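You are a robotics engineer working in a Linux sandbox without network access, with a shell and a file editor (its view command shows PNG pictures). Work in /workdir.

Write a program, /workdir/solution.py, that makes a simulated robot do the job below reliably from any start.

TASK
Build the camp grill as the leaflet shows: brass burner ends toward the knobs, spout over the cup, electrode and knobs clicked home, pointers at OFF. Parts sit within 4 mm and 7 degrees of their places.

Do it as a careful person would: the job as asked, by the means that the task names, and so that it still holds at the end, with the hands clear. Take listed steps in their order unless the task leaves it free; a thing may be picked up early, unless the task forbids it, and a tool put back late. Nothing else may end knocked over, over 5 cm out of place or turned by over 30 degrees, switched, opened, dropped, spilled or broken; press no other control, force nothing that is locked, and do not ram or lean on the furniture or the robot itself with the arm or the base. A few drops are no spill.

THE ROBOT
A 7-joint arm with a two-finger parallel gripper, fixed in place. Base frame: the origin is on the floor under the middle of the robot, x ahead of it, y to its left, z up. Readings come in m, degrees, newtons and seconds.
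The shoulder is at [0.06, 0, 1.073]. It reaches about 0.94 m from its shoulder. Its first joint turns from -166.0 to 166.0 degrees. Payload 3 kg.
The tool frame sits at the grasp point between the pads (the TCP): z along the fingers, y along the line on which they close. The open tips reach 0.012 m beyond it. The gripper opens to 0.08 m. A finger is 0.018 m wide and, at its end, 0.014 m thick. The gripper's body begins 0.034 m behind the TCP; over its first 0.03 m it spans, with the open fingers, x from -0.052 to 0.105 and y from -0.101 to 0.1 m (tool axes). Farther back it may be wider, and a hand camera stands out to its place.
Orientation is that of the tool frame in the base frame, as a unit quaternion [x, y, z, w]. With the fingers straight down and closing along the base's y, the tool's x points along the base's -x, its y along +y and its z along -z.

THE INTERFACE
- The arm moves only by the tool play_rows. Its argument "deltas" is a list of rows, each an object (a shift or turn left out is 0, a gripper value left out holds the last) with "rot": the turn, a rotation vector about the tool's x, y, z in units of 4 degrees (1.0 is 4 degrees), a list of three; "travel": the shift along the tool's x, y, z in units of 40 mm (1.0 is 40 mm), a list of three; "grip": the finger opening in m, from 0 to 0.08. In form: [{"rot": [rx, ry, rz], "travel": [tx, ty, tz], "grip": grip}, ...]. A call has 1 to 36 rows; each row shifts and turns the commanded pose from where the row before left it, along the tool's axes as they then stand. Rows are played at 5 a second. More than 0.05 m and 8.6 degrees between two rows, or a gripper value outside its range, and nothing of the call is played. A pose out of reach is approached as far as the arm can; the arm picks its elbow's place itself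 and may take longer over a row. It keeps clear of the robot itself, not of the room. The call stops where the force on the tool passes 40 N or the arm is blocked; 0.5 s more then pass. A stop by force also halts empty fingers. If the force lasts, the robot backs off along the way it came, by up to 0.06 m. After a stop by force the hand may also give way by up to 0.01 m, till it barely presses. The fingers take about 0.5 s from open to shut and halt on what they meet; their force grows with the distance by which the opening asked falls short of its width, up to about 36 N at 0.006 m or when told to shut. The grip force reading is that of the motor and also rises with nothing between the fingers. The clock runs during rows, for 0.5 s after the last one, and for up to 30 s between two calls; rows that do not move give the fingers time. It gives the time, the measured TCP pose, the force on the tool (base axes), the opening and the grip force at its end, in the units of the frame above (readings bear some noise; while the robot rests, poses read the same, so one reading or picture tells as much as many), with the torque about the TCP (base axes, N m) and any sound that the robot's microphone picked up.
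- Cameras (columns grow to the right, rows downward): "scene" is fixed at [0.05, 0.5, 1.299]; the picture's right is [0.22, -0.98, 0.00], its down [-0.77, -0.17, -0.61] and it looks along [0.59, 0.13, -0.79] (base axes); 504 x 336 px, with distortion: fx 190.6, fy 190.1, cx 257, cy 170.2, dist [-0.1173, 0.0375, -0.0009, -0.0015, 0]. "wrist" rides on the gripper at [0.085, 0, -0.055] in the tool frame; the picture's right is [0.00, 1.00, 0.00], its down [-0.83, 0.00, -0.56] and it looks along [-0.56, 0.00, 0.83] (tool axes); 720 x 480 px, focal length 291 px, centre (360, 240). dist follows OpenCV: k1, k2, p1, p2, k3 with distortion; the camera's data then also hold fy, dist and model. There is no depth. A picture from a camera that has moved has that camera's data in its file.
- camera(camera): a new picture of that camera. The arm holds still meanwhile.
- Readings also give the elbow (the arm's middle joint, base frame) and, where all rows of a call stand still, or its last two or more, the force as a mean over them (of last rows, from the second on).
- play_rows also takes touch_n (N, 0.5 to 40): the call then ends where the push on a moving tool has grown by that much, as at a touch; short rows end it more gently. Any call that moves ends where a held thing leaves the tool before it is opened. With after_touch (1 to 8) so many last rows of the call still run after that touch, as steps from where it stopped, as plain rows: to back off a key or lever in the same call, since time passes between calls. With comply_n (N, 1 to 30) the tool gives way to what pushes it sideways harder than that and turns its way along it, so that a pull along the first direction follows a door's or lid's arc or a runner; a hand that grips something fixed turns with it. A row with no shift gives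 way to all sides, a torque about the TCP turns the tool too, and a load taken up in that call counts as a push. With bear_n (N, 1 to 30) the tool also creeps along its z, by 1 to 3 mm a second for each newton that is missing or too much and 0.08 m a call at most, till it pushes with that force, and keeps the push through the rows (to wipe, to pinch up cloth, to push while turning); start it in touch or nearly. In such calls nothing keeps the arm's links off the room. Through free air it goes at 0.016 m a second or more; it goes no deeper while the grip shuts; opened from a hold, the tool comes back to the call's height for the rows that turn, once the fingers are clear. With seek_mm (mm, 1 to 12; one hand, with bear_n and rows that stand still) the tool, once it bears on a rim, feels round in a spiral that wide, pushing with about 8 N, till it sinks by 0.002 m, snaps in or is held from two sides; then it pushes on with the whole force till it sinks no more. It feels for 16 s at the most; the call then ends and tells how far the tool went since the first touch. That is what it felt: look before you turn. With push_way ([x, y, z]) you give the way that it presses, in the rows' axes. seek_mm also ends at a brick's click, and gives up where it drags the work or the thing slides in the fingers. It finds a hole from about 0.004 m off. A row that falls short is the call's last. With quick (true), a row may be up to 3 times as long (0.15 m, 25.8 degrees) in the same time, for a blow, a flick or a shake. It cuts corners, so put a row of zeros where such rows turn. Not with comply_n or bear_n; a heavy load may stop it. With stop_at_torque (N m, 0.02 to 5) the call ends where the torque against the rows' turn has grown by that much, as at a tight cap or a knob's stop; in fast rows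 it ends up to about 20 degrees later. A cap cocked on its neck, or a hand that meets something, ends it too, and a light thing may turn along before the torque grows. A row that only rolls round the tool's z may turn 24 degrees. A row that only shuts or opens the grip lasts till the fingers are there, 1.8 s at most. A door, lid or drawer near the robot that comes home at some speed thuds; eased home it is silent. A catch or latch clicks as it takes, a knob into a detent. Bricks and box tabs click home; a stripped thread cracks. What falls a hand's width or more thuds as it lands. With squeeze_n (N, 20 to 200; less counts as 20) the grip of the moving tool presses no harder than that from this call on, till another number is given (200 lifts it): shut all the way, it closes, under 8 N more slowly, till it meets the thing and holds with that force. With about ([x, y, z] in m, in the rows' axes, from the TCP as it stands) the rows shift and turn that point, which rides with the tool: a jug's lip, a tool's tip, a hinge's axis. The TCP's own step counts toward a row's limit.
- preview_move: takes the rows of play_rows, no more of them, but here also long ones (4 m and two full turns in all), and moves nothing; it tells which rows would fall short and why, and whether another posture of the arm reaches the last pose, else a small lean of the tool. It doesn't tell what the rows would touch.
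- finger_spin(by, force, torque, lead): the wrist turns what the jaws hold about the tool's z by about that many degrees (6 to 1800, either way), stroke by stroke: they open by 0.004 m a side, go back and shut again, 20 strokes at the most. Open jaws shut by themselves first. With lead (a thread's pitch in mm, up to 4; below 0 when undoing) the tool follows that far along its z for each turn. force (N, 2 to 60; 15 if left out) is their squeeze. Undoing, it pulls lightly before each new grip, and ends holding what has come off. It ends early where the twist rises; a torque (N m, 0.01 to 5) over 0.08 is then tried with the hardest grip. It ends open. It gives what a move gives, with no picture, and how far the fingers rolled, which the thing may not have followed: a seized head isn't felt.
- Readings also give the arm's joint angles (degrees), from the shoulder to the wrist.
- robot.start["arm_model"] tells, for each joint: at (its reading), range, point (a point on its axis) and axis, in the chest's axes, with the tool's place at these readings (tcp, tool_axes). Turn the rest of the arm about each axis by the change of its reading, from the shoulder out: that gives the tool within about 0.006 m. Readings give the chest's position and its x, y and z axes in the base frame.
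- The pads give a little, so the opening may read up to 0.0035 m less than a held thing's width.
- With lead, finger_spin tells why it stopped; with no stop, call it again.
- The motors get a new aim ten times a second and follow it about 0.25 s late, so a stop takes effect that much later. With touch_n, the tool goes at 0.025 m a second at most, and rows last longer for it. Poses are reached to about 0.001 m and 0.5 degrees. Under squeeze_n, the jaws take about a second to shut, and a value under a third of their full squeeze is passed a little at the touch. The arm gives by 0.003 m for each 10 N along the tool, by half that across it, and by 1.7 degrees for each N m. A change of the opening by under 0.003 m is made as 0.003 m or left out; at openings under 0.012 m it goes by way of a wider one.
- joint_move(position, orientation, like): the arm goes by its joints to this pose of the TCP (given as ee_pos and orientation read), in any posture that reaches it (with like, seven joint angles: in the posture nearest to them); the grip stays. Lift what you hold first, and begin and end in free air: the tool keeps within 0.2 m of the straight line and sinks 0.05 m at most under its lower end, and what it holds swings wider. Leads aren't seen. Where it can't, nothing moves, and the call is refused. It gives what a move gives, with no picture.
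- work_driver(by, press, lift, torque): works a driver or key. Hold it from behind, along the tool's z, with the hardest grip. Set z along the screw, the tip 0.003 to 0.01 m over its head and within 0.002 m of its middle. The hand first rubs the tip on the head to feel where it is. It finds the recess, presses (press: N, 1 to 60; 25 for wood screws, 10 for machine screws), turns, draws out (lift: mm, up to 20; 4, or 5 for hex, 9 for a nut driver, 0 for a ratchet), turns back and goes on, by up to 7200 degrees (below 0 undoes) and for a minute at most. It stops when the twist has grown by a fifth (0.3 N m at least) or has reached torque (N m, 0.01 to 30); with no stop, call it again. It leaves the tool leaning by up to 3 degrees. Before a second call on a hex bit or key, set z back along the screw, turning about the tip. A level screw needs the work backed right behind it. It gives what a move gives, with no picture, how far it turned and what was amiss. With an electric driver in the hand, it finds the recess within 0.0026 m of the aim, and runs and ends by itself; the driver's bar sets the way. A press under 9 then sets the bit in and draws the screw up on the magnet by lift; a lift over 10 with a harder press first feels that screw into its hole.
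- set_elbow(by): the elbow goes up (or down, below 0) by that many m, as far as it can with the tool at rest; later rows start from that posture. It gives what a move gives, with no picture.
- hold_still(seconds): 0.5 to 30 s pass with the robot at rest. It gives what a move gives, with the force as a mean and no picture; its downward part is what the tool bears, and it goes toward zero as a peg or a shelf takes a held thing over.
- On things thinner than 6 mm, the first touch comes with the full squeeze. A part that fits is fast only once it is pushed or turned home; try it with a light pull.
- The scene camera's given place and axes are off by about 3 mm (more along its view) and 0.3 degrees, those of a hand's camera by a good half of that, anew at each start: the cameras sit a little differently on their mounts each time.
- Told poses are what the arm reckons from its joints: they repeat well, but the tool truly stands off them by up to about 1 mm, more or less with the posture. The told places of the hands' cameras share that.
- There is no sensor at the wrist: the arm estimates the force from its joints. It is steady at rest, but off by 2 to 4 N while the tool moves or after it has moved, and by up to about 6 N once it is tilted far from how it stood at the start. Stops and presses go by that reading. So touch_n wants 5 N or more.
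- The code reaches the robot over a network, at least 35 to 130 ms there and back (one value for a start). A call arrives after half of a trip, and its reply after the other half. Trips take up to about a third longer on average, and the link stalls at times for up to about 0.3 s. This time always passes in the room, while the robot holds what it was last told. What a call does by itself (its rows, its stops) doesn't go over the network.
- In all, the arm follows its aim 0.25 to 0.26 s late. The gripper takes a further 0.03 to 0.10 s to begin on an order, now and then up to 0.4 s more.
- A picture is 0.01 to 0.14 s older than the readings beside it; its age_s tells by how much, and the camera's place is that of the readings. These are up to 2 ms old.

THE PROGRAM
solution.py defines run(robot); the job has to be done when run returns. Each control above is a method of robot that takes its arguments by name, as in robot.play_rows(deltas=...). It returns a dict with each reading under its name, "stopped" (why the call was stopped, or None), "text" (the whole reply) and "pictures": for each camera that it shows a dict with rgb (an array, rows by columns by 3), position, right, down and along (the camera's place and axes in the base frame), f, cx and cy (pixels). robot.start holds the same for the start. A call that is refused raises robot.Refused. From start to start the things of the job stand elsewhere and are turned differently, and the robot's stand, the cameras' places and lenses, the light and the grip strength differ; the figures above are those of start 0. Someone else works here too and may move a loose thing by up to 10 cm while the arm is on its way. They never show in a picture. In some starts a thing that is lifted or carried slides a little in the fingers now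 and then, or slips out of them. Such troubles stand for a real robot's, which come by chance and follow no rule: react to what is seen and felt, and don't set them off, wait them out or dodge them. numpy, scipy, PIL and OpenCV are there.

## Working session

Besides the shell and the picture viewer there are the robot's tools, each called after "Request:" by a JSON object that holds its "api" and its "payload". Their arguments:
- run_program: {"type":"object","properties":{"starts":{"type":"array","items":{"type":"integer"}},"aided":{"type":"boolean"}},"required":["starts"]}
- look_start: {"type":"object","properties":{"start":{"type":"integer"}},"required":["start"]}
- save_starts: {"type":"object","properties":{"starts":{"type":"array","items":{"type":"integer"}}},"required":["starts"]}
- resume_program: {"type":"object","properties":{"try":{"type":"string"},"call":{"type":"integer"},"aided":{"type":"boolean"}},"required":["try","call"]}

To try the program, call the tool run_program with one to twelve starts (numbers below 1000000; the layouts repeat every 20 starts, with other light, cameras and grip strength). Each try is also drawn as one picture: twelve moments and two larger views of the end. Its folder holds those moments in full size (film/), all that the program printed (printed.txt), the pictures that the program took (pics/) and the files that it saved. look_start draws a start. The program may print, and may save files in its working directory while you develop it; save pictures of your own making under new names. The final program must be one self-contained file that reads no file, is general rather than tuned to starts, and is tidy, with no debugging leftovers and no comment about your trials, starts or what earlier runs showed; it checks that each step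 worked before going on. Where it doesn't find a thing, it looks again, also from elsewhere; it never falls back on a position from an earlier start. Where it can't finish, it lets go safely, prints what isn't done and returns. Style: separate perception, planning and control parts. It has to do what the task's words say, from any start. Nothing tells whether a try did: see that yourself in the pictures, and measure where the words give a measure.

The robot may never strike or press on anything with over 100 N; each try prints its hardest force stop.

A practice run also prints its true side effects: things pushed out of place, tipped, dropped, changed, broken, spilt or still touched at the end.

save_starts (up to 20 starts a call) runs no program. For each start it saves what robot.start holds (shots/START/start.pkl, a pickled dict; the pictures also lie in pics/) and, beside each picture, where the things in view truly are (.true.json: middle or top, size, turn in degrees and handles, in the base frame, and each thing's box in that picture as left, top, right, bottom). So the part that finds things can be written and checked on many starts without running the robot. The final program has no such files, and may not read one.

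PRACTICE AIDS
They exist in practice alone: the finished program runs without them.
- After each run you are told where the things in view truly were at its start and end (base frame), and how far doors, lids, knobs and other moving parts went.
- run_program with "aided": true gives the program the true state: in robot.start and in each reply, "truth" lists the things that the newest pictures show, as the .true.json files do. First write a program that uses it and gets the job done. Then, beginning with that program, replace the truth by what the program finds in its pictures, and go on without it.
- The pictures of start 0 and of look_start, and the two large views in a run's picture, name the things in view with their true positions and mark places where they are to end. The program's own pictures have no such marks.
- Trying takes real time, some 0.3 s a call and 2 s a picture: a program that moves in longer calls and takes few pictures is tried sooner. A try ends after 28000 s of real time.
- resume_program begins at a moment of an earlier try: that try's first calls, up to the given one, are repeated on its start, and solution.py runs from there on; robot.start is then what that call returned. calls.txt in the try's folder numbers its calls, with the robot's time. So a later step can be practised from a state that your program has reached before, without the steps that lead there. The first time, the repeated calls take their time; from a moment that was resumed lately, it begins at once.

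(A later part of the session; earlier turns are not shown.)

```bash
cd /workdir; cat src/40_world.py src/35_search.py
```

```text
# ----------------------------------------------------------------------------
# Perception: what stands where
# ----------------------------------------------------------------------------

BEYOND_DOUBT, SURELY_FOUND, FOUND, STILL_THERE, WORTH_A_LOOK = 0.75, 0.58, 0.45, 0.38, 0.22
HELD_FAST, SLID = (0.3, 0.2, 0.4, 0.15, 0.15, 0.2), (0.7, 0.3, 1.0, 0.3, 1.0, 0.3)
UNMOVED, STANDING = (0.3, 0.3, 0.1, 0.02, 0.02, 0.05), (5, 5, 0.3, 0.05, 0.05, 4)
ASKEW = (5, 5, 3, 3, 3, 4)
ROUND_ABOUT = np.vstack([ring_points(np.zeros(3), UP, radius, count)[0] for radius, count in ((7, 6), (14, 10))])
WORK_AREA = (400.0, 380.0), 620.0
CLIPS = [(tray, guard, shift(x, y, TRAY_FLOOR)) for tray, guard, length
         in ((PLATE_TRAY, LONG_GUARD, 190), (BURNER_TRAY, SHORT_GUARD, 130)) for x, y in GUARD_CLIPS[length]]
PACKED_IN = {PLATE: PLATE_TRAY, CUP: PLATE_TRAY, KNOB: PLATE_TRAY, ELECTRODE: PLATE_TRAY,
             SHIELD: BURNER_TRAY, BURNER: BURNER_TRAY}


def as_handed_over(kind):
    """A tray with the wind guards in its clips."""
    shape = Shape(4)
    shape.attach(kind.shape, frame(), True)
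    for tray, guard, clip in CLIPS:
        if tray is kind:
            shape.attach(guard.shape, clip, True)
    return replace(kind, shape=shape)


@dataclass(eq=False)
class Thing:
    kind: Kind
    pose: np.ndarray
    seat: int = None            # the number of the kind's seat, once it is in place
    support: float = 0.0

    @property
    def middle(self):
        return apply(self.pose, self.kind.shape.middle)


class World:
    """The things on the table, as last seen."""

    def __init__(self):
        self.things = []

    def all(self, kind):
        return [thing for thing in self.things if thing.kind is kind]

    def one(self, kind):
        return next(iter(self.all(kind)), None)

    def loose(self, kind):
        return [thing for thing in self.all(kind) if thing.seat is None]

    def free_seats(self, kind):
        return [seat for seat in range(len(kind.seats)) if all(thing.seat != seat for thing in self.all(kind))]

    def others(self, *left_out):
        return [(thing.kind.shape, thing.pose) for thing in self.things if thing not in left_out]

    def seat_pose(self, kind, seat):
        return self.one(FIREBOX).pose @ kind.seats[seat]

    def seated_in(self, thing):
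        return [part for part in self.things if part.seat is not None and thing.kind is FIREBOX]

    def base_of(self, thing):
        return thing if thing.seat is None else self.one(FIREBOX)

    def lying_on(self, thing):
        """The loose parts whose middles are over the firebox, a tray or the plate."""
        if thing.kind is not FIREBOX and not thing.kind.floor:
            return []
        low, high = thing.kind.shape.hull.min(0), thing.kind.shape.hull.max(0) + (0, 0, 100)
        middles = {part: apply(inverse(thing.pose), part.middle) for part in self.things
                   if part.kind.grips and part.seat is None and part is not thing}
        return [part for part, middle in middles.items() if ((middle > low) & (middle < high)).all()]

    def place(self, thing, pose):
        """Notes a thing's new pose; the parts in it go along, and those on it if it has truly moved."""
        for part in self.seated_in(thing) + self.lying_on(thing) * int(gap(pose, thing.pose)[0] > 2.5):
            part.pose = pose @ inverse(thing.pose) @ part.pose
        thing.pose = pose

    def scene(self, thing, marked=(PLATE,)):
        """The thing's shape, and what else there is. The firebox or a tray is one body with the parts in it."""
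        is_tray = thing.kind in (PLATE_TRAY, BURNER_TRAY)
        parts, shape = self.lying_on(thing) if is_tray else self.seated_in(thing), Shape(4)
        for part in [thing, *parts]:
            shape.attach(part.kind.shape, inverse(thing.pose) @ part.pose, part is thing or is_tray or part.kind in marked)
        return shape, self.others(thing, *parts)

    def refit(self, thing, views, reach=8):
        """Fits a thing anew near where it was last seen; tells whether it is there."""
        def fitted(guess, slack, doubt):
            pose = fit_pose(views, shape, guess, slack, (reach, (reach + 3) / 2, 3, 2, 2), others)
            return support(views, shape, pose, others, 0.75) - doubt, pose

        (shape, others), is_part = self.scene(thing), bool(thing.kind.grips)
        guesses = [(thing.pose, 0.0)]
        if is_part and thing.kind.span > 180 and thing.seat is None:
            guesses.append((half_turned(shape, thing.pose), 0.02))
        slacks = [(STANDING, 0.0), (ASKEW, 0.12)] if is_part else [(UNMOVED, 0.0), (STANDING, 0.06)]
        found = [fitted(guess, slack, doubt + handicap) for (guess, handicap), (slack, doubt) in product(guesses, slacks)]
        if max(quality for quality, _ in found) < SURELY_FOUND and reach > 4:
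            found += [fitted(shift(*offset) @ thing.pose, STANDING, 0.1) for offset in ROUND_ABOUT]
            found += [fitted(raised(thing.pose, height), ASKEW, 0.12) for height in (-12, -6, 6, 12) if is_part]
        thing.support, pose = max(found, key=lambda entry: entry[0])
        if thing.support > STILL_THERE:
            self.place(thing, pose)
            if len(views) > 1 and any(part.kind is PLATE for part in self.seated_in(thing)):
                self._fit_under_plate(thing, views)
        return thing.support > STILL_THERE

    def refresh(self, thing, views):
        """Takes out a small error in a thing's pose, if the views show enough of it."""
        if self.in_view(thing, views):
            self.refit(thing, views, 4)

    def _fit_under_plate(self, firebox, views):
        """The plate has play on its posts; views from several sides tell where the firebox itself is."""
        (shape, others), plate = self.scene(firebox, ()), self.one(PLATE)
        poses = [fit_pose(views, shape, firebox.pose @ shift(x, y), UNMOVED, (3, 2, 2), others, anchor=firebox.pose)
                 for x, y in grid_of((0, -2, 2), (0, -2, 2))]
        plate_pose = plate.pose
        self.place(firebox, max(poses, key=lambda pose: edge_support(views, shape, pose, others)[0]
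                                - 0.02 * gap(pose, firebox.pose)[0]))
        plate.pose = plate_pose

    def add(self, kind, found, needed=FOUND):
        for quality, pose in found:
            if quality > needed and len(self.all(kind)) < kind.count:
                if not any(overlap(kind.shape, thing.pose, pose) for thing in self.all(kind)):
                    self.things.append(Thing(kind, pose))

    def find_furnishings(self, views):
        """Finds the firebox, the leaflet and the two trays."""
        overview = Overview(views, *WORK_AREA, 4.0)
        for kind in (FIREBOX, LEAFLET):
            if not self.all(kind):
                self.add(kind, candidates(overview, kind, [shift(z=TABLE_TOP)], self.others(), 4))
        kinds = [kind for kind in (PLATE_TRAY, BURNER_TRAY) if not self.all(kind)]
        options = [candidates(overview, as_handed_over(kind), [shift(z=TABLE_TOP)], self.others(), 4) for kind in kinds]
        choices = [choice for choice in product(*options)
                   if len(choice) < 2 or not overlap(PLATE_TRAY.shape, choice[0][1], choice[1][1])]
        best = max(choices, key=lambda choice: sum(quality for quality, _ in choice), default=())
        for kind, (quality, pose) in zip(kinds, best):
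            self.add(kind, [(quality + 0.1, pose)])

    def settle(self, thing, views):
        """Fits a tray or the leaflet closely, before anything has been taken from it."""
        shape, others = as_handed_over(thing.kind).shape, self.others(thing)
        poses = [fit_pose(views, shape, thing.pose @ shift(x, y), RESTING, (3, 2, 2), others)
                 for x, y in grid_of((0, -3, 3), (0, -3, 3))]
        thing.pose = max(poses, key=lambda pose: edge_support(views, shape, pose, others)[0])

    def clips(self, kind):
        return [self.one(tray).pose @ clip for tray, guard, clip in CLIPS if guard is kind and self.all(tray)]

    def find_parts(self, views):
        """Looks for the parts that are missing, in and round the trays they are packed in."""
        for kind in self.missing():
            self.add(kind, ranked(views, kind, self.clips(kind), self.others()))
        overviews = {tray: Overview(views, self.one(tray).pose[:3, 3], 300, 2.0)
                     for tray in (PLATE_TRAY, BURNER_TRAY) if self.all(tray)}
        for kind, tray in PACKED_IN.items():
            if tray in overviews and len(self.all(kind)) < kind.count:
                rests = [raised(rest, TABLE_TOP + TRAY_FLOOR) for rest in kind.packed]
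                self.add(kind, candidates(overviews[tray], kind, rests, self.others()))

    def missing(self):
        return [kind for kind in ORDER if len(self.all(kind)) < kind.count]

    def in_view(self, thing, views):
        shape, others = self.scene(thing)
        return edge_support(views, shape, thing.pose, others)[1] > min(len(shape.points) / 2, 150)

    def find_moved(self, thing, views):
        """Looks for the firebox, a tray or the leaflet round where it stood; tells whether it was found."""
        shape, others = self.scene(thing)
        found = candidates(Overview(views, thing.pose[:3, 3], 360, 3.0), replace(thing.kind, shape=shape),
                           [shift(z=TABLE_TOP)], others if thing.kind is FIREBOX else [])
        found = [pose for quality, pose in found if gap(pose, thing.pose)[0] < 160 and quality > STILL_THERE]
        if found:
            turned = thing.kind.floor and gap(found[0], thing.pose)[1] > 90
            self.place(thing, found[0] @ turn(z=180 * bool(turned)))
        return bool(found)

    def strays(self, kind, views, centre, half_width, number, guesses=()):
        """Where a part may be that has fallen any way up on whatever is near: (support, pose), likeliest first."""
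        shape, others = kind.shape, self.others()
        views, size = [unexplained(view, others) for view in views], np.ptp(shape.hull, axis=0).max()
        overview, relief = Overview(views, centre, half_width + size / 2, 4.0 if size > 100 else 2.5), Relief(others, 0)
        found = [entry for rest in kind.falls for entry in overview.fallen_poses(
            shape, rest, 360, relief, size > 100, 3 * number)]
        guesses = [*guesses, *self.clips(kind), *(self.one(FIREBOX).pose @ pose for pose in (*kind.seats, *kind.stands)),
                   *(pose for _, pose in sorted(found, key=merit, reverse=True)[:120])]
        finds = distinct(shape, [weighed(views, shape, guess, others) for guess in guesses
                                 if np.abs(apply(guess, shape.middle) - centre)[:2].max() < half_width])
        finds = distinct(shape, [make_out(views, shape, pose, others) for _, pose in finds[:number]])
        return [(support(views, shape, pose, others, 0.6) * min(1.0, evidence / 60),
                 max(turned_alike(kind, pose, 2), key=lambda alike: alike[2, 1]) if kind.round else pose) for evidence, pose in finds]

    def as_noted(self, thing, views):
        return self.refit(thing, views) and self.sits_well(thing)

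    def sits_well(self, thing):
        """Whether a part that was seated is still near enough to its seat."""
        if thing.seat is None:
            return True
        shape, seat = thing.kind.shape, self.seat_pose(thing.kind, thing.seat)
        angle = min(gap(thing.pose, pose)[1] for pose in turned_alike(thing.kind, seat, 2))
        return np.linalg.norm(thing.middle - apply(seat, shape.middle)) < 3.5 and angle < 6


def find_in_hand(view, shape, expected):
    """How well the picture bears out a held thing, and its pose in the tool frame; it may have slid."""
    def fitted(guess, slack, doubt):
        pose = fit_pose([view], shape, view.tool @ guess, slack, (4, 4, 3, 2, 2), pivot=view.tool)
        return support([view], shape, pose, colourless=0.75) - doubt, inverse(view.tool) @ pose

    down = -view.tool[2, :3] * (1, 0, 1)
    slides = [*(shift(*way * down) for way in (-2, 0, 2, 4, 6, 9, 12)), *(shift(way) for way in (-3, -1.5, 1.5, 3)),
              *(turn(y=angle) for angle in (-8, -4, 4, 8))]
    found = [fitted(expected, HELD_FAST, 0.0), *(fitted(slide @ expected, SLID, 0.1) for slide in slides)]
    if max(quality for quality, _ in found) < SURELY_FOUND:
        found += [fitted(shift(x, 0, z) @ turn(y=angle) @ expected, SLID, 0.15)
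                  for x, z, angle in grid_of(np.arange(-10, 11, 2.5), (-3, 0, 3, 6), (-12, 0, 12))]
    return max(found, key=lambda entry: entry[0])
# ----------------------------------------------------------------------------
# Perception: searching a stretch of the table for a thing
# ----------------------------------------------------------------------------

class Overview:
    """Views laid flat on level planes over a square, to try a model at all its places at once."""

    DIRECTIONS = 18

    def __init__(self, views, centre, half_width, cell):
        self.views, self.cell = views, cell
        self.count = 2 * int(half_width / cell)
        self.corner = np.array(centre[:2]) - (self.count - 1) / 2 * cell
        self.masks = [self._clear_pixels(view) for view in views]
        self.layers = {}

    @staticmethod
    def _clear_pixels(view):
        mask = np.zeros(view.rgb.shape[:2], np.float32)
        mask[3:-16, 3:-3] = 1
        for shape, pose in view.riders:
            for corners in shape.corners:
                outline = cv2.convexHull(view.project(apply(view.tool @ pose, corners)).astype(np.int32))
                cv2.fillConvexPoly(mask, outline, 0)
        return cv2.erode(mask, np.ones((5, 5))) * view.fresh

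    def _flat(self, view, image, height, fineness):
        """The image on the level plane, with fineness pixels to a cell."""
        size = self.cell / fineness
        origin = self.corner - (self.cell - size) / 2
        plane = inverse(view.camera)[:3] @ [[size, 0, origin[0]], [0, size, origin[1]], [0, 0, height], [0, 0, 1]]
        lens = np.array([[view.focal, 0, view.centre[0]], [0, view.focal, view.centre[1]], [0, 0, 1]])
        flat = cv2.warpPerspective(image, lens @ plane, (self.count * fineness,) * 2,
                                   flags=cv2.INTER_LINEAR | cv2.WARP_INVERSE_MAP)
        if image.ndim == 2:
            steps = np.arange(self.count * fineness)
            flat *= plane[2, 0] * steps + plane[2, 1] * steps[:, None] + plane[2, 2] > 40
        return flat

    def _edges(self, view, height):
        """Edge strength, from 0 to 1, as a complex number at twice the edge's angle."""
        flat = np.sqrt(self._flat(view, view.image, height, 2) + 10)
        dx, dy = (cv2.Sobel(flat, cv2.CV_32F, *order, scale=0.125) for order in ((1, 0), (0, 1)))
        xx, yy, xy = (cv2.transform(a * b, np.ones((1, 3))) for a, b in ((dx, dx), (dy, dy), (dx, dy)))
        vector = np.dstack([yy - xx, -2 * xy]) / (xx + yy + 0.15)[..., None]
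        vector = cv2.resize(cv2.GaussianBlur(vector, (0, 0), 1.0), (self.count,) * 2, interpolation=cv2.INTER_AREA)
        return vector[..., 0] + 1j * vector[..., 1]

    def layer(self, colour, height):
        """The map of a colour, or of the edges where colour is None, over all views."""
        if (colour, height) not in self.layers:
            total, weights = np.zeros((self.count,) * 2, np.float32), 0.02
            for view, mask in zip(self.views, self.masks):
                weight = self._flat(view, mask, height, 1)
                if not weight.any():
                    continue
                if colour is None:
                    found = self._edges(view, height)
                else:
                    found = view.lens.likeness(self._flat(view, view.image, height, 1) / view.gain, colour)
                total, weights = total + weight * found, weights + weight
            self.layers[colour, height] = (total / weights).astype(np.float32 if colour else np.complex64)
        return self.layers[colour, height]

    def _facing(self, colour, height, angle):
        """The same map, with only the edges that run at this angle."""
        step = 0 if colour else round(angle / np.pi * self.DIRECTIONS) % self.DIRECTIONS
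        if (colour, height, step) not in self.layers:
            facing = self.layer(colour, height) * np.exp(-2j * np.pi * step / self.DIRECTIONS)
            self.layers[colour, height, step] = facing.real.astype(np.float32)
        return self.layers[colour, height, step]

    def _probes(self, shape, rest, number):
        """What a thing at rest shows from above: (colour, point, edge angle, weight)."""
        eye = apply(inverse(rest), (0, 0, 1e4))
        points, tangents = shape.edges_from(eye)
        tangents = tangents @ rest[:3, :3].T
        keep = (np.abs(tangents[:, 2]) < 0.75) & ~shape.hides(eye, points)
        keep[:len(shape.fine)] &= ~shape.fine
        chosen = np.flatnonzero(keep)[::keep.sum() // number + 1]
        probes = [(None, apply(rest, points[k]), np.arctan2(tangents[k, 1], tangents[k, 0]), 2 / len(chosen))
                  for k in chosen]
        spots = shape.spots_from(eye)
        return probes + [(colour, point, 0.0, 1 / len(points) / len(spots))
                         for colour, points in spots.items() for point in apply(rest, points)]

    def _yaws(self, points, span):
        radius = np.linalg.norm(points[:, :2], axis=1).max() / self.cell
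        return np.linspace(0, span, int(np.radians(span) * radius / 1.5) + 4, endpoint=False)

    @staticmethod
    def _peaks(score, number):
        rows, columns = np.nonzero(score >= cv2.dilate(score, np.ones((7, 7))))
        order = np.argsort(-score[rows, columns])[:number]
        return zip(rows[order], columns[order])

    def likely_poses(self, shape, rest, span, number):
        """The best few poses of a thing that lies as in rest, turned by up to span."""
        probes, count = self._probes(shape, rest, 120), self.count
        points = np.array([probe[1] for probe in probes])
        heights = [int(4 * round(z / 4)) for z in points[:, 2]]
        best, best_yaw = np.full((count, count), -1.0, np.float32), np.zeros((count, count))
        for yaw in self._yaws(points, span):
            score = np.zeros((count, count), np.float32)
            cells = np.round(apply(turn(z=yaw), points)[:, :2] / self.cell).astype(int)
            for (colour, _, angle, weight), (dx, dy), height in zip(probes, cells, heights):
                found = self._facing(colour, height, angle + np.radians(yaw))
                target = score[max(0, -dy):count - max(0, dy), max(0, -dx):count - max(0, dx)]
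                target += np.float32(weight) * found[max(0, dy):count + min(0, dy), max(0, dx):count + min(0, dx)]
            best_yaw[score > best] = yaw
            best = np.maximum(best, score)
        return [planar(*(self.corner + self.cell * np.array([x, y])), 0, best_yaw[y, x]) @ rest
                for y, x in self._peaks(best, number)]

    def _score(self, probes, poses, yaw):
        """How well the maps bear out the probes at each of the poses."""
        score, levels = np.zeros(len(poses), np.float32), np.arange(TABLE_TOP, TABLE_TOP + 160, 4)
        to_cells = np.diag([1 / self.cell, 1 / self.cell, 1 / 4, 1]) @ shift(*-self.corner, -TABLE_TOP)
        poses = np.float32(np.ascontiguousarray((to_cells @ poses)[:, :3].transpose(1, 2, 0)))
        for colour, point, angle, weight in probes:
            if colour not in self.layers:
                self.layers[colour] = np.array([self.layer(colour, height) for height in levels])
            x, y, z = (np.float32([*point, 1]) @ poses + 0.5).astype(np.int32)
            found = self.layers[colour].ravel().take((z * self.count + y) * self.count + x, mode="clip")
            score += np.float32(weight) * (found if colour else (found * np.complex64(np.exp(-2j * (angle + yaw)))).real)
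        return score

    def fallen_poses(self, shape, rest, span, relief, settles, number):
        """The same for a thing that has come down on whatever stands there: (score, pose)."""
        rest = shift(*-apply(rest, shape.middle)) @ rest
        probes, (feet, spacing) = self._probes(shape, rest, 60), underside(shape, rest)
        spots = self.corner + self.cell * grid_of(*[np.arange(self.count)] * 2)[:, ::-1]
        best, best_poses = np.full(len(spots), -1.0, np.float32), np.zeros((len(spots), 4, 4))
        for yaw in self._yaws(feet, span):
            poses = relief.dropped(spots, apply(turn(z=yaw), feet), spacing, settles) @ turn(z=yaw)
            score = self._score(probes, poses, np.radians(yaw))
            best_poses[score > best] = poses[score > best]
            best = np.maximum(best, score)
        cells = [y * self.count + x for y, x in self._peaks(best.reshape(self.count, -1), number)]
        return [(best[cell], best_poses[cell] @ rest) for cell in cells]


def underside(shape, rest):
    """Points a little within the outline on the underside of a thing at rest, and half their spacing."""
    size = np.ptp(apply(rest, shape.hull), axis=0)[:2]
    spacing = np.clip(np.sqrt(size.prod() / 50), 6, 24)
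    points = apply(rest, shape.skin(spacing / 2))
    points[:, :2] *= np.clip(1 - (spacing + 3) / size, 0.05, 1)
    points = points[np.argsort(points[:, 2])]
    return points[np.unique(np.round(points[:, :2] / spacing), axis=0, return_index=True)[1]], int(spacing / 2)


RESTING, FALLEN = (6, 6, 0.1, 0.1, 0.1, 4), (6, 6, 6, 8, 8, 8)


def merit(find):
    return find[0]


def overlap(shape, a, b):
    """Whether a thing at pose b would have its middle within one at pose a."""
    middle = apply(inverse(a) @ b, shape.middle)
    return bool(((middle > shape.hull.min(0) - 4) & (middle < shape.hull.max(0) + 4)).all())


def half_turned(shape, pose):
    pivot = shift(*apply(pose, shape.middle))
    return pivot @ turn(z=180) @ inverse(pivot) @ pose


def crowded(shape, pose, others):
    """Whether a thing at this pose would reach well into one of the others."""
    points = apply(pose, shape.points - np.clip(shape.points - shape.middle, -2.5, 2.5))
    return sum(other.holds(apply(inverse(place), points), -0.3) for other, place in others) > 0.17


def distinct(shape, finds):
    """The finds, which are pairs of a merit and a pose, best first and each place once."""
    kept = []
    for find in sorted(finds, key=merit, reverse=True):
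        if np.isfinite(find[0]) and not any(overlap(shape, better, find[1]) for _, better in kept):
            kept.append(find)
    return kept


def ranked(views, kind, guesses, others, reach=4):
    """The guesses fitted to the views, with their support."""
    poses = [fit_pose(views, kind.shape, guess, RESTING, (reach, 4, 3, 2), others) for guess in guesses]
    return distinct(kind.shape, [(support(views, kind.shape, pose, others), pose) for pose in poses
                                 if not crowded(kind.shape, pose, others)])


def candidates(overview, kind, rests, others, number=6):
    """Where in the overview a thing of this kind may be, lying as in one of the rests."""
    guesses = [pose for rest in rests for pose in overview.likely_poses(kind.shape, rest, kind.span, number)]
    if kind.span > 180:
        guesses += [half_turned(kind.shape, pose) for pose in guesses]
    return ranked(overview.views, kind, guesses, others, 2 * overview.cell)


def look_alikes(shape):
    """Turns and shifts, in a thing's own frame, after which it fills nearly the same space."""
    size, middle = np.ptp(shape.hull, axis=0), shift(*shape.skin(4).mean(0))
    jumps = [frame(matrix) for matrix in Rotation.create_group("O").as_matrix()
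             if (np.abs(np.abs(matrix) @ size - size) < 0.45 * size).all()]
    for axis, side in product(np.eye(3), SIDES):
        radius = np.linalg.norm(size * (1 - axis)) / 2
        jumps += [turn(*side * axis * angle) for angle in (22, 45, 67, 112, 135, 157) if angle * radius < 1100 or radius < 15]
        jumps += [turn(*side * axis * 400 / radius)] * int(radius > 50)
        jumps += [shift(*side * axis * way) for way in (5, 12, 24, 40) if way < max(6, size @ axis / 4)]
    return [middle @ jump @ inverse(middle) for jump in jumps]


def weighed(views, shape, guess, others):
    """A guess at a fallen thing, fitted, after its evidence: the edges it explains, less those it lacks."""
    pose = fit_pose(views, shape, guess, FALLEN, (6, 4, 2.5), others)
    share, count = edge_support(views, shape, pose, others)
    evidence = count * (share * min(1.0, 0.6 + colour_support(views, shape, pose, others)) - 0.4)
    return -np.inf if count < 40 or crowded(shape, pose, others) else evidence, pose


def make_out(views, shape, guess, others):
    """Climbs from a guess by way of look-alikes to the pose with the most evidence: (evidence, pose)."""
    best, jumps = weighed(views, shape, guess, others), look_alikes(shape)
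    for _ in range(4):
        last, best = best, max([best, *(weighed(views, shape, best[1] @ jump, others) for jump in jumps)], key=merit)
        if best[0] < last[0] + 0.05 * abs(last[0]) or np.isinf(best[0]):
            break
    return best


def resting_on(floor, shape, pose):
    """The pose, with the thing's middle over the origin and its lowest point at the height floor."""
    return shift(*-apply(pose, shape.middle)[:2], floor - apply(pose, shape.hull)[:, 2].min()) @ pose
```

```bash
cd /workdir; cat src/25_kinds.py src/27_relief.py src/70_arm.py
```

```text
# ----------------------------------------------------------------------------
# Models: how each kind of thing rests, is gripped and is seated
# ----------------------------------------------------------------------------

def tool_down(heading, pitch=0.0):
    """Fingers down with the camera looking toward heading; pitch leans the fingers that way."""
    return turn(z=heading) @ turn(y=180 - pitch)


@dataclass(eq=False)
class Grip:
    tool: np.ndarray            # the tool's pose in the part's frame
    width: float
    cost: float = 0.0
    tilt: float = 0.0           # how far the part is tipped up while it is carried
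    bottoms: bool = False       # the fingertips go down till they touch
    becomes: "Grip" = None      # the grip that results, if the fingers turn the part as they shut

    @property
    def result(self):
        return self.becomes or self


@dataclass(eq=False)
class Kind:
    name: str
    shape: Shape
    count: int = 1
    span: float = 360.0         # the turn after which it looks the same
    round: bool = False
    packed: tuple = (frame(),)  # how it may lie in its tray
    rests: tuple = (frame(),)   # how it may lie on a level top
    falls: tuple = ()           # in which attitudes it is looked for after a fall
    floor: float = None         # the height of its floor, if parts may be laid on that
    grips: tuple = ()
    spare_grips: tuple = ()     # those that only serve to lay it down elsewhere
    presses: tuple = ()         # where the fingertips may rest on it to slide it
    seats: tuple = ()           # its places in the firebox's frame
    stands: tuple = ()          # places there from which a lying one can be taken to its seat
    entry: float = 0.0          # how far above its seat it meets its guides
    way_in: tuple = ()          # the poses through which it goes into its guides, in the seat's frame
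    aside: float = 0.0          # how far from the side the first close look is taken
    squeeze: float = 200.0
    push: float = 0.0           # the force that clicks it home


def turned_alike(kind, pose, step=30):
    """The poses at which a part sits just as well as at this one; a round one is turned in steps."""
    return [pose @ turn(z=angle) for angle in np.arange(0, 360, step if kind.round else kind.span)]


def pinches(points, headings, width, pitches=(0,), cost=0.0, reach_cost=0.01):
    """Grips from above; those near the part's middle and with an upright tool cost least."""
    return [Grip(shift(*point) @ tool_down(heading, pitch), width,
                 cost + reach_cost * np.hypot(*point[:2]) + abs(pitch) / 30)
            for point in points for heading in headings for pitch in pitches]


def rolled(*angles, spins=(0,)):
    return [turn(x=angle) @ turn(z=spin) for angle in angles for spin in spins]


def lying(rest, grips):
    """Grips that are told for a part lying as in rest, in the part's own frame."""
    return [replace(grip, tool=inverse(rest) @ grip.tool) for grip in grips]


ALONG_Y, ALONG_X, ALL_ROUND = (0, 180), (90, 270), range(0, 360, 30)
LEANS = (0, -10, 10, -20, 20)
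ON_ITS_SIDE = shift(0, 22, 6.5) @ turn(x=90)


def electrode_kind():
    """A lying electrode is first stood in a post. A hemmed-in one is pinched by its ends, above its pins."""
    across = [Grip(shift(0, -along, 14 + abs(pitch) / 6.5) @ tool_down(90, pitch), 13, abs(pitch) / 30 + abs(along - 2) / 10)
              for along in (2, 6, -2) for pitch in (0, -10, 10, 20)]
    off_middle = [Grip(shift(0, -along, FINGER_TIP + tip) @ tool_down(heading), 13, abs(along) / 10 + tip / 5)
                  for along in (1, 6, 10, 14, 17, -4, -8, -12, -15) for heading in ALONG_X for tip in (2, 5, 8)]
    by_ends = [Grip(shift(0, -0.75, 6.5) @ tool_down(heading, pitch) @ shift(aside, 0, -FINGER_TIP - above), 26.5,
                    above + abs(pitch) / 40 + (aside / 6) ** 2, bottoms=True)
               for heading, pitch, above, aside in grid_of(ALONG_Y, range(-30, 31, 10), (2.8, 4.2), (0, -3.5, 3.5, -6, 6))]
    return Kind("electrode", electrode_shape(), round=True, packed=(shift(z=2), ON_ITS_SIDE), rests=(ON_ITS_SIDE,),
                falls=rolled(0, 25, 50, 70, 90, 110, 130, 155, 180),
                grips=pinches([(0, 0, 29)], ALL_ROUND, 13, (0, -15, 15)) + lying(ON_ITS_SIDE, across),
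                spare_grips=lying(ON_ITS_SIDE, off_middle + by_ends), seats=(shift(0, 0, 22.5),), entry=9, push=25,
                stands=[shift(x, y, POST_TOP - 9.5) for x, y in POSTS])


def tipped(angle):
    """The plate in its own frame, opened like a lid about its back pins, or its front pins for an angle below 0."""
    hinge = shift(0, 78 * np.sign(angle), 2.5)
    return raised(hinge, 10 * np.sin(np.radians(abs(angle)))) @ turn(x=-angle) @ inverse(hinge)


def plate_grips():
    """Held level by its rim the plate pries the fingers open, so it is carried hanging."""
    return [Grip(shift(x, 86 * side, 26) @ tool_down(heading), 4, (40 - tilt) / 8 + (x / 25) ** 2, -side * tilt, True)
            for x, side in ((0, 1), (-25, 1), (25, 1), (-20, -1), (20, -1), (-35, -1), (35, -1))
            for heading in ALONG_Y for tilt in (40, 34, 28, 22, 15)]


def scoop(grip, angle):
    """The grip for a guard that lies flat: one finger comes in under its top edge and lifts it to the other."""
    edge = shift(0, 0, 68)
    tool = edge @ turn(x=-angle) @ shift(0, 34.5 * np.sign(angle)) @ inverse(edge) @ grip.tool
    return Grip(tool, 72, grip.cost + 2, becomes=grip)


def guard_kind(name, length):
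    """A guard has little play lengthwise: one corner goes in first and is slid to its channel's end.

    One that lies flat is pinched by its edges and laid across a corner of the plate, to be scooped up from there.
    """
    seats, corner = GUARD_SEATS[length], shift(length / 2)
    slanted = corner @ turn(y=np.degrees(7 / length)) @ inverse(corner)
    way_in = [shift(x, 0, z) @ slanted for x, z in ((-3, 26), (-3, 18), (2.2, 18))] + [shift(2.2, 0, 10), shift(0, 0, 8)]
    points = grid_of(np.linspace(22 - length / 2, length / 2 - 22, 7), (0,), (61,))
    grips = [grip for pitch in (12, 22, 0, -12, 32, -22, 42)
             for grip in pinches(points, ALONG_Y, 2.8, (pitch,), (abs(pitch - 12) - abs(pitch)) / 30, 0.025)]
    scoops = [scoop(grip, angle) for grip in grips for angle in (20, -20, 31, -31) if abs(grip.tool[0, 3]) < 30]
    flat = [shift(z=1.4) @ turn(x=90) @ turn(z=angle) @ shift(z=-34) for angle in (0, 180)]
    by_edges = [Grip(shift(x, 34 * np.sign(roll), tip) @ turn(x=roll) @ shift(0, -34 * np.sign(roll), FINGER_TIP) @ tool_down(heading),
                     68 - roll ** 2 / 120, abs(x) / 15 + tip / 2 + abs(roll) / 20, bottoms=True)
                for x, heading, tip, roll in grid_of((0, -15, 15, -30, 30), ALONG_Y, (0.8, 1.8), (0, -7, 7, -14, 14))]
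    presses = pinches([(0, 0, 2.8 + FINGER_TIP)], ALONG_X, 60) + pinches([(0, 0, 2.8 + FINGER_TIP)], ALONG_Y, 20, cost=0.5)
    stands = [shift(105 * x, 75 * y, PLATE_SEAT + 30) @ turn(z=np.degrees(np.arctan2(x, -y)) + skew) @ flat[0]
              for x, y, skew in grid_of(SIDES, SIDES, (0, -20, 20, -40, 40))]
    return Kind(name, guard_shape(length), len(seats), 180, rests=rolled(90, -90), grips=grips + scoops,
                falls=rolled(0, 15, 30, 45, 90, 135, 150, 165),
                spare_grips=lying(flat[0], by_edges) + lying(flat[1], by_edges),
                presses=lying(flat[0], presses) + lying(flat[1], presses),
                seats=seats, stands=stands, entry=22, way_in=way_in, aside=60)


PLATE_SEAT = 73.3
FIREBOX = Kind("firebox", firebox_shape())
LEAFLET = Kind("leaflet", leaflet_shape())
BURNER_TRAY = Kind("burner tray", tray_shape(260, 130), floor=TRAY_FLOOR)
PLATE_TRAY = Kind("plate tray", tray_shape(270, 190, holder=True), floor=TRAY_FLOOR)
ELECTRODE = electrode_kind()
BURNER = Kind("burner", burner_shape(), 2, rests=rolled(0, 90, 180, 270), falls=rolled(0, 35, -35, 90, 180, 270),
              grips=pinches(grid_of((0, -20, 20, -40, 40), (0,), (16,)), ALONG_Y, 20, LEANS),
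              presses=[press for rest, top in zip(rolled(0, 90, 180, 270), (8, 10, 8, 10)) for press in lying(
                  rest @ shift(z=-8), pinches(grid_of((-12, 30, -55), (0,), (top + FINGER_TIP,)), ALONG_X, 50, LEANS))],
              seats=[shift(0, 45 * side, 29) for side in SIDES], entry=11)
SHIELD = Kind("flame shield", shield_shape(), 2, 180, rests=rolled(0, 156, -156), falls=rolled(0, 30, 70, 120, 156),
              grips=pinches(grid_of((0, -25, 25, -50, 50), (0,), (14,)), ALONG_Y, 40)
              + pinches(grid_of((0, -25, 25, -50, 50), (0,), (15.2,)), ALONG_Y, 40, (-10, 10), 0.6),
              presses=pinches([(0, 14 * side, 16.7 + FINGER_TIP) for side in SIDES], ALONG_X, 70, LEANS)
              + [press for side in SIDES for press in lying(turn(x=156 * side) @ shift(0, -9.2 * side, -13.2),
                                                            pinches([(0, 0, FINGER_TIP)], ALONG_X, 70, LEANS))],
              seats=[shift(0, 45 * side, 52) for side in SIDES], entry=10)
CUP = Kind("grease cup", cup_shape(), span=180,
           rests=rolled(0, 180) + rolled(90, spins=(0, 90, 180, 270)), falls=rolled(0, 180) + rolled(30, 60, 90, spins=(0, 90)),
           grips=pinches([(0, 0, 31)], ALONG_X, 55.2, LEANS)
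           + pinches([(-27, 0, 31), (27, 0, 31)], ALONG_X, 1.2, LEANS, 1.0)
           + pinches([(0, -19, 31), (0, 19, 31)], ALONG_Y, 1.2, LEANS, 1.0),
           seats=(shift(0, -118, 29),), entry=16, squeeze=20)
KNOB = Kind("knob", knob_shape(), 2,
            rests=rolled(0, 131, -131, 180) + rolled(90, spins=range(0, 360, 5)),
            falls=rolled(0, 131, 180) + rolled(35, spins=(0, 90, 180, 270)) + rolled(90, spins=range(0, 180, 30)),
            grips=pinches([(0, 0, 31.8)], ALONG_Y, 11) + pinches([(0, 0, 15)], ALL_ROUND, 33, cost=1.5),
            seats=[shift(165, 45 * side, 61.5) for side in SIDES], entry=14, push=25)
PLATE = Kind("cooking plate", plate_shape(), floor=12.7, grips=plate_grips(), seats=(shift(z=PLATE_SEAT),), entry=9)
SHORT_GUARD = guard_kind("short wind guard", 130)
LONG_GUARD = guard_kind("long wind guard", 190)

ORDER = (ELECTRODE, BURNER, SHIELD, CUP, KNOB, PLATE, LONG_GUARD, SHORT_GUARD)
# ----------------------------------------------------------------------------
# Geometry: free space above the table
# ----------------------------------------------------------------------------

class Relief:
    """How high things stand over each square mm. What is above it can also leave straight up."""

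    BORDER = 90

    def __init__(self, things, heading):
        local = [(shape, turn(z=-heading) @ pose) for shape, pose in things]
        outline = np.vstack([apply(pose, shape.hull) for shape, pose in local])[:, :2]
        corner = outline.min(0) - self.BORDER
        self.to_map = shift(*-corner) @ turn(z=-heading)
        heights = np.full((outline.max(0) + self.BORDER - corner).astype(int), TABLE_TOP, np.float32)
        for shape, pose in things:
            for planes, corners in zip(shape.planes, shape.corners):
                self._stamp(heights, planes @ inverse(self.to_map @ pose), apply(self.to_map @ pose, corners))
        self.maps = {0: heights}

    @staticmethod
    def _stamp(heights, planes, corners):
        low, high = np.floor(corners.min(0)).astype(int), np.ceil(corners.max(0)).astype(int) + 1
        x, y = np.ogrid[low[0]:high[0], low[1]:high[1]]
        top, bottom = corners[:, 2].max() + 0 * (x + y), corners[:, 2].min() + 0 * (x + y)
        for a, b, c, d in planes:
            level = (0.3 * np.hypot(a, b) - d - a * x - b * y) / (c if abs(c) > 1e-6 else 1e-6)
            top, bottom = (np.minimum(top, level), bottom) if c > -1e-6 else (top, np.maximum(bottom, level))
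        patch = heights[low[0]:high[0], low[1]:high[1]]
        patch[:] = np.maximum(patch, np.where(top >= bottom, top, 0))

    def _heights(self, x, y, margin):
        """The height at these places of the map, with all things widened by the margin."""
        if margin not in self.maps:
            self.maps[margin] = cv2.dilate(self.maps[0], np.ones((2 * margin + 1,) * 2, np.uint8))
        rows, columns = self.maps[0].shape
        return self.maps[margin].take(np.clip(x + 0.5, 0, rows - 1).astype(np.int32) * columns
                                      + np.clip(y + 0.5, 0, columns - 1).astype(np.int32))

    def room(self, poses, points, *margins):
        """For each margin and pose, how far the points stay above things widened by that margin."""
        poses, points = (self.to_map @ np.reshape(poses, (-1, 4, 4))).astype(np.float32), np.float32(points).T
        rooms = []
        for some in np.array_split(poses, len(poses) * points.shape[1] // 200000 + 1):
            x, y, z = (some[:, :3, :3] @ points + some[:, :3, 3:]).transpose(1, 0, 2)
            rooms.append([(z - self._heights(x, y, margin)).min(1) for margin in margins])
        return np.hstack(rooms)

    def dropped(self, spots, feet, margin, settles):
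        """The poses of a body let down over each spot; one that settles tips till it is lowest."""
        centres = np.float32(apply(self.to_map, np.c_[spots, np.zeros(len(spots))])).T
        offsets, feet = np.float32(feet @ self.to_map[:3, :3].T), np.float32(feet)
        lifts = self._heights(offsets[:, :1] + centres[0], offsets[:, 1:2] + centres[1], margin) - feet[:, 2:]
        heights, slopes = lifts.max(0), np.zeros((len(spots), 2), np.float32)
        uneven = np.flatnonzero(np.ptp(lifts + feet[:, 2:], axis=0) > 2 if settles else [])
        lifts, along = lifts[:, uneven], np.float32(np.linalg.svd(feet[:, :2])[2])
        for step, way in product((0.3, 0.2, 0.1, 0.05, 0.025), (along[0], -along[0], along[1], -along[1])):
            tipped_lifts = lifts - (feet[:, :2] @ (step * way))[:, None]
            lower = tipped_lifts.max(0) < heights[uneven] - 0.1
            lifts[:, lower] = tipped_lifts[:, lower]
            heights[uneven[lower]] = lifts[:, lower].max(0)
            slopes[uneven[lower]] += step * way
        poses = np.tile(np.eye(4), (len(spots), 1, 1))
        poses[:, :3, 3] = np.c_[spots, heights]
        if len(uneven):
            poses[uneven, :3, :3] = Rotation.from_rotvec(np.c_[slopes[uneven, ::-1] * (1, -1), 0 * uneven]).as_matrix()
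        return poses
# ----------------------------------------------------------------------------
# Control: the robot's tools in mm and degrees
# ----------------------------------------------------------------------------

class Trouble(Exception):
    """A step did not go as it should."""


class Dropped(Trouble):
    """The held thing left the fingers."""


def row_between(a, b):
    twist = to_twist(inverse(a) @ b)
    return {"travel": (twist[:3] / 40).tolist(), "rot": (twist[3:] / 4).tolist()}


class Arm:
    """Moves the tool along poses, works the fingers and takes pictures."""

    def __init__(self, robot):
        self.robot = robot
        self.kinematics = Kinematics(robot.start["arm_model"], robot.start["chest position"])
        self.lens = Lens()
        self.camera_offsets = []
        self.clicks = 0
        self._note(robot.start)

    def _note(self, reply):
        self.reply = reply
        rotation = Rotation.from_quat(reply["orientation"]).as_matrix()
        self.pose = frame(rotation, 1000 * np.array(reply["ee_pos"]))
        self.joints = np.array(reply["joint angles"], float)
        self.opening = 1000 * reply["gripper_width"]
        self.force = np.array(reply["contact_force"], float)
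        self.stopped = reply["stopped"]
        self.clicks += any(sound in str(reply.get("heard")) for sound in ("click", "snap"))

    def play(self, rows, **options):
        """Plays the rows; tells whether they ran to their end."""
        for first in range(0, len(rows), 36):
            self._note(self.robot.play_rows(deltas=rows[first:first + 36], **options))
            if "left the tool" in str(self.stopped):
                raise Dropped("a part slipped from the fingers")
            if self.stopped:
                return False
        return True

    def rows(self, poses, step, start=None):
        """Rows of at most step mm through the poses."""
        rows, last = [], self.pose if start is None else start
        for pose in poses:
            distance, angle = gap(last, pose)
            count = int(max(distance / step, angle / 8.3)) + 1
            between = [blend(last, pose, k / count) for k in range(count + 1)]
            rows += [row_between(a, b) for a, b in zip(between[:-1], between[1:])]
            last = pose
        return rows

    def move(self, pose, step=20.0, **options):
        return self.play(self.rows([pose], step), **options)

    def can_follow(self, poses):
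        rows = [row_between(a, b) for a, b in zip([self.pose, *poses], poses)]
        return "row" not in str(self.robot.preview_move(deltas=rows).get("would fall short"))

    def take_route(self, route, goal):
        """Up to the route, along it and down to the goal, with a pause at each corner."""
        rise, fall = (abs(a[2, 3] - b[2, 3]) > 3 for a, b in ((self.pose, route[0]), (route[-1], goal)))
        return self.play(self.rows(route[:1], 18) + [{}] * int(rise) + self.rows(route[1:], 35, route[0])
                         + [{}] * int(fall) + self.rows([goal], 18, route[-1]))

    def raise_elbow(self):
        self._note(self.robot.set_elbow(by=0.25))

    def take_usual_posture(self):
        """Comes back to the tool's present pose by way of the joints."""
        like = self.kinematics.solve([self.pose])[0][0].tolist()
        self._note(self.robot.joint_move(position=self.reply["ee_pos"], orientation=self.reply["orientation"], like=like))

    def set_fingers(self, opening, **options):
        self.play([{"grip": float(np.clip(opening, 0, 80)) / 1000}], **options)

    def rest(self, seconds=0.5):
        self._note(self.robot.hold_still(seconds=seconds))

    def look(self):
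        """A wrist picture. Its camera data tell the tool's pose more finely than the readings."""
        self.rest()
        picture = self.robot.camera(camera="wrist")["pictures"]["wrist"]
        axes = np.array([picture["right"], picture["down"], picture["along"]]).T
        camera = frame(Rotation.from_matrix(axes).as_matrix(), 1000 * np.array(picture["position"]))
        tool = camera @ inverse(NOMINAL_MOUNT)
        self.camera_offsets.append(tool[:3, 3] - self.pose[:3, 3])
        self.pose = shift(*-np.mean(self.camera_offsets, 0)) @ tool
        return View(picture, self.pose, self.opening, self.lens)
```

```bash
cd /workdir; cat dev/drop.py tmp/q_small.py tmp/q_guards.py dev/trace.py dev/spy.py; cat dev/tr.sh
```

```text
# practice only: lets go of a part on purpose, to exercise the recovery
import random, zlib
DROP_CHANCE=globals().get('DROP_CHANCE',{})
MOST_TROUBLES=16
_dropped=set()
_put=Handler.put
def _drop_put(self,place):
    s=self.scout; kind=s.load.kind; key=(kind.name,len(self.world.free_seats(kind)))
    rng=random.Random(zlib.crc32(repr((key,np.round(self.world.one(FIREBOX).pose[:2,3],2).tolist(),globals().get('DROP_SEED',0))).encode()))
    if key not in _dropped and rng.random()<DROP_CHANCE.get(kind.name,0):
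        _dropped.add(key); arm=self.arm; goal=self.hover(place); share=rng.choice([0,rng.random(),rng.random(),rng.random(),1.0])
        route=next(r for r in self.planner.routes(arm.pose,arm.joints,goal,s.body(),self.planner.relief()) if arm.can_follow([*r,goal]))
        part=route[:max(1,round(share*len(route)))]
        if share>0: arm.take_route(part,part[-1])
        _say('DROP',kind.name,'%.2f'%share,(arm.pose@s.hold)[:3,3])
        arm._note(arm.robot.play_rows(deltas=[{'grip':min(arm.opening+8,80)/1000}])); arm.rest(1)
        raise Dropped('let go on purpose: '+kind.name)
    return _put(self,place)
Handler.put=_drop_put
# a part that fails again and again is written off, so that the try goes on with the others
MOST_TROUBLES,MOST_MOVES=40,60
_KINDS=globals().get('KINDS',ORDER); _skip={}; _tries={}
_free=World.free_seats
Job.undone=lambda s:[k for k in _KINDS if len(s.world.free_seats(k))>_skip.get(k.name,0)]
_next=Job.next_part
def _next_part(s,kind):
    key=(kind.name,len(s.world.free_seats(kind)),_skip.get(kind.name,0)); _tries[key]=_tries.get(key,0)+1
    if _tries[key]>7 or (_tries[key]>2 and sum("can't be gripped" in l or 'was found' in l for l in _LOG[-40:] if '>> ' in l and kind.name in l)>1):
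        _skip[kind.name]=len(s.world.free_seats(kind)); raise Trouble('WRITTEN OFF '+kind.name)
    return _next(s,kind)
Job.next_part=_next_part
DROP_CHANCE={'electrode':1,'burner':1,'flame shield':1,'grease cup':1,'knob':1}
KINDS=(ELECTRODE,BURNER,SHIELD,CUP,KNOB)
DROP_CHANCE={'long wind guard':1,'short wind guard':1}
KINDS=(PLATE,LONG_GUARD,SHORT_GUARD)
import traceback
_LOG=[]
def _say(*a):
    _LOG.append(f'[{len(_S.calls)}|v{len(_S.views)-1}] '+' '.join(str(x) for x in a))
np.set_printoptions(precision=1,suppress=True,linewidth=200)
def _wrap(cls,name,after=None,before=None):
    f=getattr(cls,name)
    def g(self,*a,**k):
        b=before(self,*a,**k) if before else None
        r=f(self,*a,**k)
        if after: after(self,r,b,*a,**k)
        return r
    setattr(cls,name,g)
_wrap(World,'refit',before=lambda s,t,*a,**k:t.pose.copy(),after=lambda s,r,b,t,*a,**k:_say('refit',t.kind.name,'%.2f'%t.support,to_twist(inverse(b)@t.pose),'z%.1f'%t.pose[2,3]))
def _look_after(s,r,b):
    _S.views[-1]['world']=[(t.kind.name,t.pose.copy(),t.seat) for t in s.world.things]
    if s.load:
        _S.views[-1]['load']=(s.load.kind.name,s.hold.copy(),b)
        _say('hold','%.2f'%s.load.support,to_twist(s.hold@inverse(b)),'o%.1f'%s.arm.opening,'F',s.arm.force)
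_wrap(Scout,'look',before=lambda s:None if s.hold is None else s.hold.copy(),after=_look_after)
_wrap(Handler,'sink',after=lambda s,r,b,goal,h,*a,**k:_say('sink',h[-1],'err',(s.arm.pose-goal)[:3,3],rotation_vector(inverse(goal)@s.arm.pose),'F',s.arm.force,str(s.arm.stopped)[:30]))
_wrap(Handler,'swing',after=lambda s,r,b,p,o:s.scout.grip.tilt and _say('swing',o,s.scout.grip.tilt,to_twist(inverse(p)@s.arm.pose@s.scout.hold),'o%.1f'%s.arm.opening,'F',s.arm.force,str(s.arm.stopped)[:30]))
_wrap(Handler,'guide',after=lambda s,r,b,p,*a:len(p)==5 and _say('guide',to_twist(inverse(p[-1])@s.arm.pose@s.scout.hold),'F',s.arm.force,str(s.arm.stopped)[:30]))
_wrap(Planner,'best_plan',after=lambda s,r,b,t,*a:_say('plan',t.kind.name,r and ('%.1f o%.1f w%.1f'%(r.cost,r.opening,r.grip.width),r.grip.tool[:3,3],'h%.0f'%heading_of(t.pose@r.grip.tool),'p%.0f'%(180-tilt_of(t.pose@r.grip.tool)),r.way and len(r.way),r.place and (r.place.host.kind.name,r.place.seat,round(tilt_of(r.place.pose))))))
_wrap(Planner,'hindrance',after=lambda s,r,b,t:_say('hindrance',r and r.kind.name))
_wrap(Arm,'take_usual_posture',after=lambda s,r,b:_say('unwound',s.joints.round(),s.stopped))
_wrap(Handler,'close_on',after=lambda s,r,b,t,p:_say('closed o%.1f'%s.arm.opening,'F',s.arm.force))
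_wrap(Handler,'lower',after=lambda s,r,b,g,*a:_say('lower',r,'short %.1f'%(s.arm.pose[2,3]-g[2,3]),'clicks',s.arm.clicks))
_wrap(Scout,'travel',after=lambda s,r,b,*a:abs(s.arm.joints[2])>25 and _say('q',s.arm.joints.round().astype(int)))
def _truth(kind=None): return [(t['centre'],t['yaw'],t['tilt']) for t in _S.truth or [] if t['name'].split()[-1] in kind.name+' tube'*(kind is BURNER)]
_wrap(World,'strays',after=lambda s,r,b,k,*a:_say('stray',k.name,[('%.2f'%q,apply(p,k.shape.middle),'%.0f %.0f'%(yaw_of(p),tilt_of(p))) for q,p in r[:3]],'TRUE',_truth(k)))
_wrap(World,'find_moved',after=lambda s,r,b,t,*a:_say('moved',t.kind.name,r,t.pose[:3,3]))
_wrap(Job,'recover',before=lambda s,t:_say('RECOVER',t,s.scout.load and s.scout.load.kind.name,s.arm.pose[:3,3],s.arm.stopped))
def _inst(s,r,b,t,*a):
    if t.seat is not None: _say('seat',t.kind.name,apply(inverse(s.world.seat_pose(t.kind,t.seat)),t.middle)-t.kind.shape.middle)
_wrap(Job,'move',after=_inst)
MOST_TROUBLES=6
_print=print
def print(*a):
    _say('>>',*a)
_run=run
def run(robot):
    global _S
    _S=Spy(robot); t0=time.process_time()
    try: _run(_S)
    except Exception: _say(traceback.format_exc()); _print(traceback.format_exc()[-300:])
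    finally:
        _print(' | '.join(l.split('>> ')[1].replace('let go on purpose:','DROP').replace('set down on the way','down').replace('is not where it should be','amiss').replace("can't be gripped where it lies",'NOGRIP').replace('the ','').replace('wind guard','') for l in _LOG if '>> ' in l and 'in place' not in l)[:900])
        _say('cpu %.0f'%(time.process_time()-t0)); open('trace.txt','w').write('\n'.join(_LOG)+'\n'); _S.save()
import pickle, time
class Spy:
    """development only: logs calls, pictures and truth"""
    def __init__(s,robot):
        s.r=robot; s.start=robot.start; s.Refused=robot.Refused; s.calls=[]; s.truth=robot.start.get('truth'); s.views=[]; s.notes=[]
    def __getattr__(s,name):
        f=getattr(s.r,name)
        def call(**kw):
            rep=f(**kw)
            if rep.get('truth'): s.truth=rep['truth']
            s.calls.append((name,kw,{k:v for k,v in rep.items() if k!='pictures'}))
            return rep
        return call
    def save(s):
        pickle.dump(dict(views=s.views,calls=s.calls,notes=s.notes,start={k:v for k,v in s.start.items() if k!='pictures'}),open('log.pkl','wb'))
_look=Arm.look
def _spy_look(self):
    v=_look(self); s=self.robot
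    v.index=len(s.views)
    s.views.append(dict(jpg=cv2.imencode('.png',v.rgb)[1],f=v.focal,cx=v.centre[0]+.5,cy=v.centre[1]+.5,tool=v.tool.copy(),opening=v.opening,mount=v.lens.mount.copy(),white=v.lens.white.copy(),truth=s.truth,joints=self.joints,call=len(s.calls)))
    return v
Arm.look=_spy_look
#!/bin/bash
# tr.sh RUN FROM TO : condensed trace
awk -F'[][|]' -v a=$2 -v b=$3 '$2>=a && $2<=b' /workdir/runs/$1*/trace.txt | grep -v "${4:-refit\|\] q \|sink [0-9]\|hold 0.[789]}" | sed 's/stopped in row.*/STOP/; s/array//g; s/  */ /g' | cut -c1-${W:-210} | awk '{k=substr($0,index($0," "))} k!=p{print} {p=k}'
```

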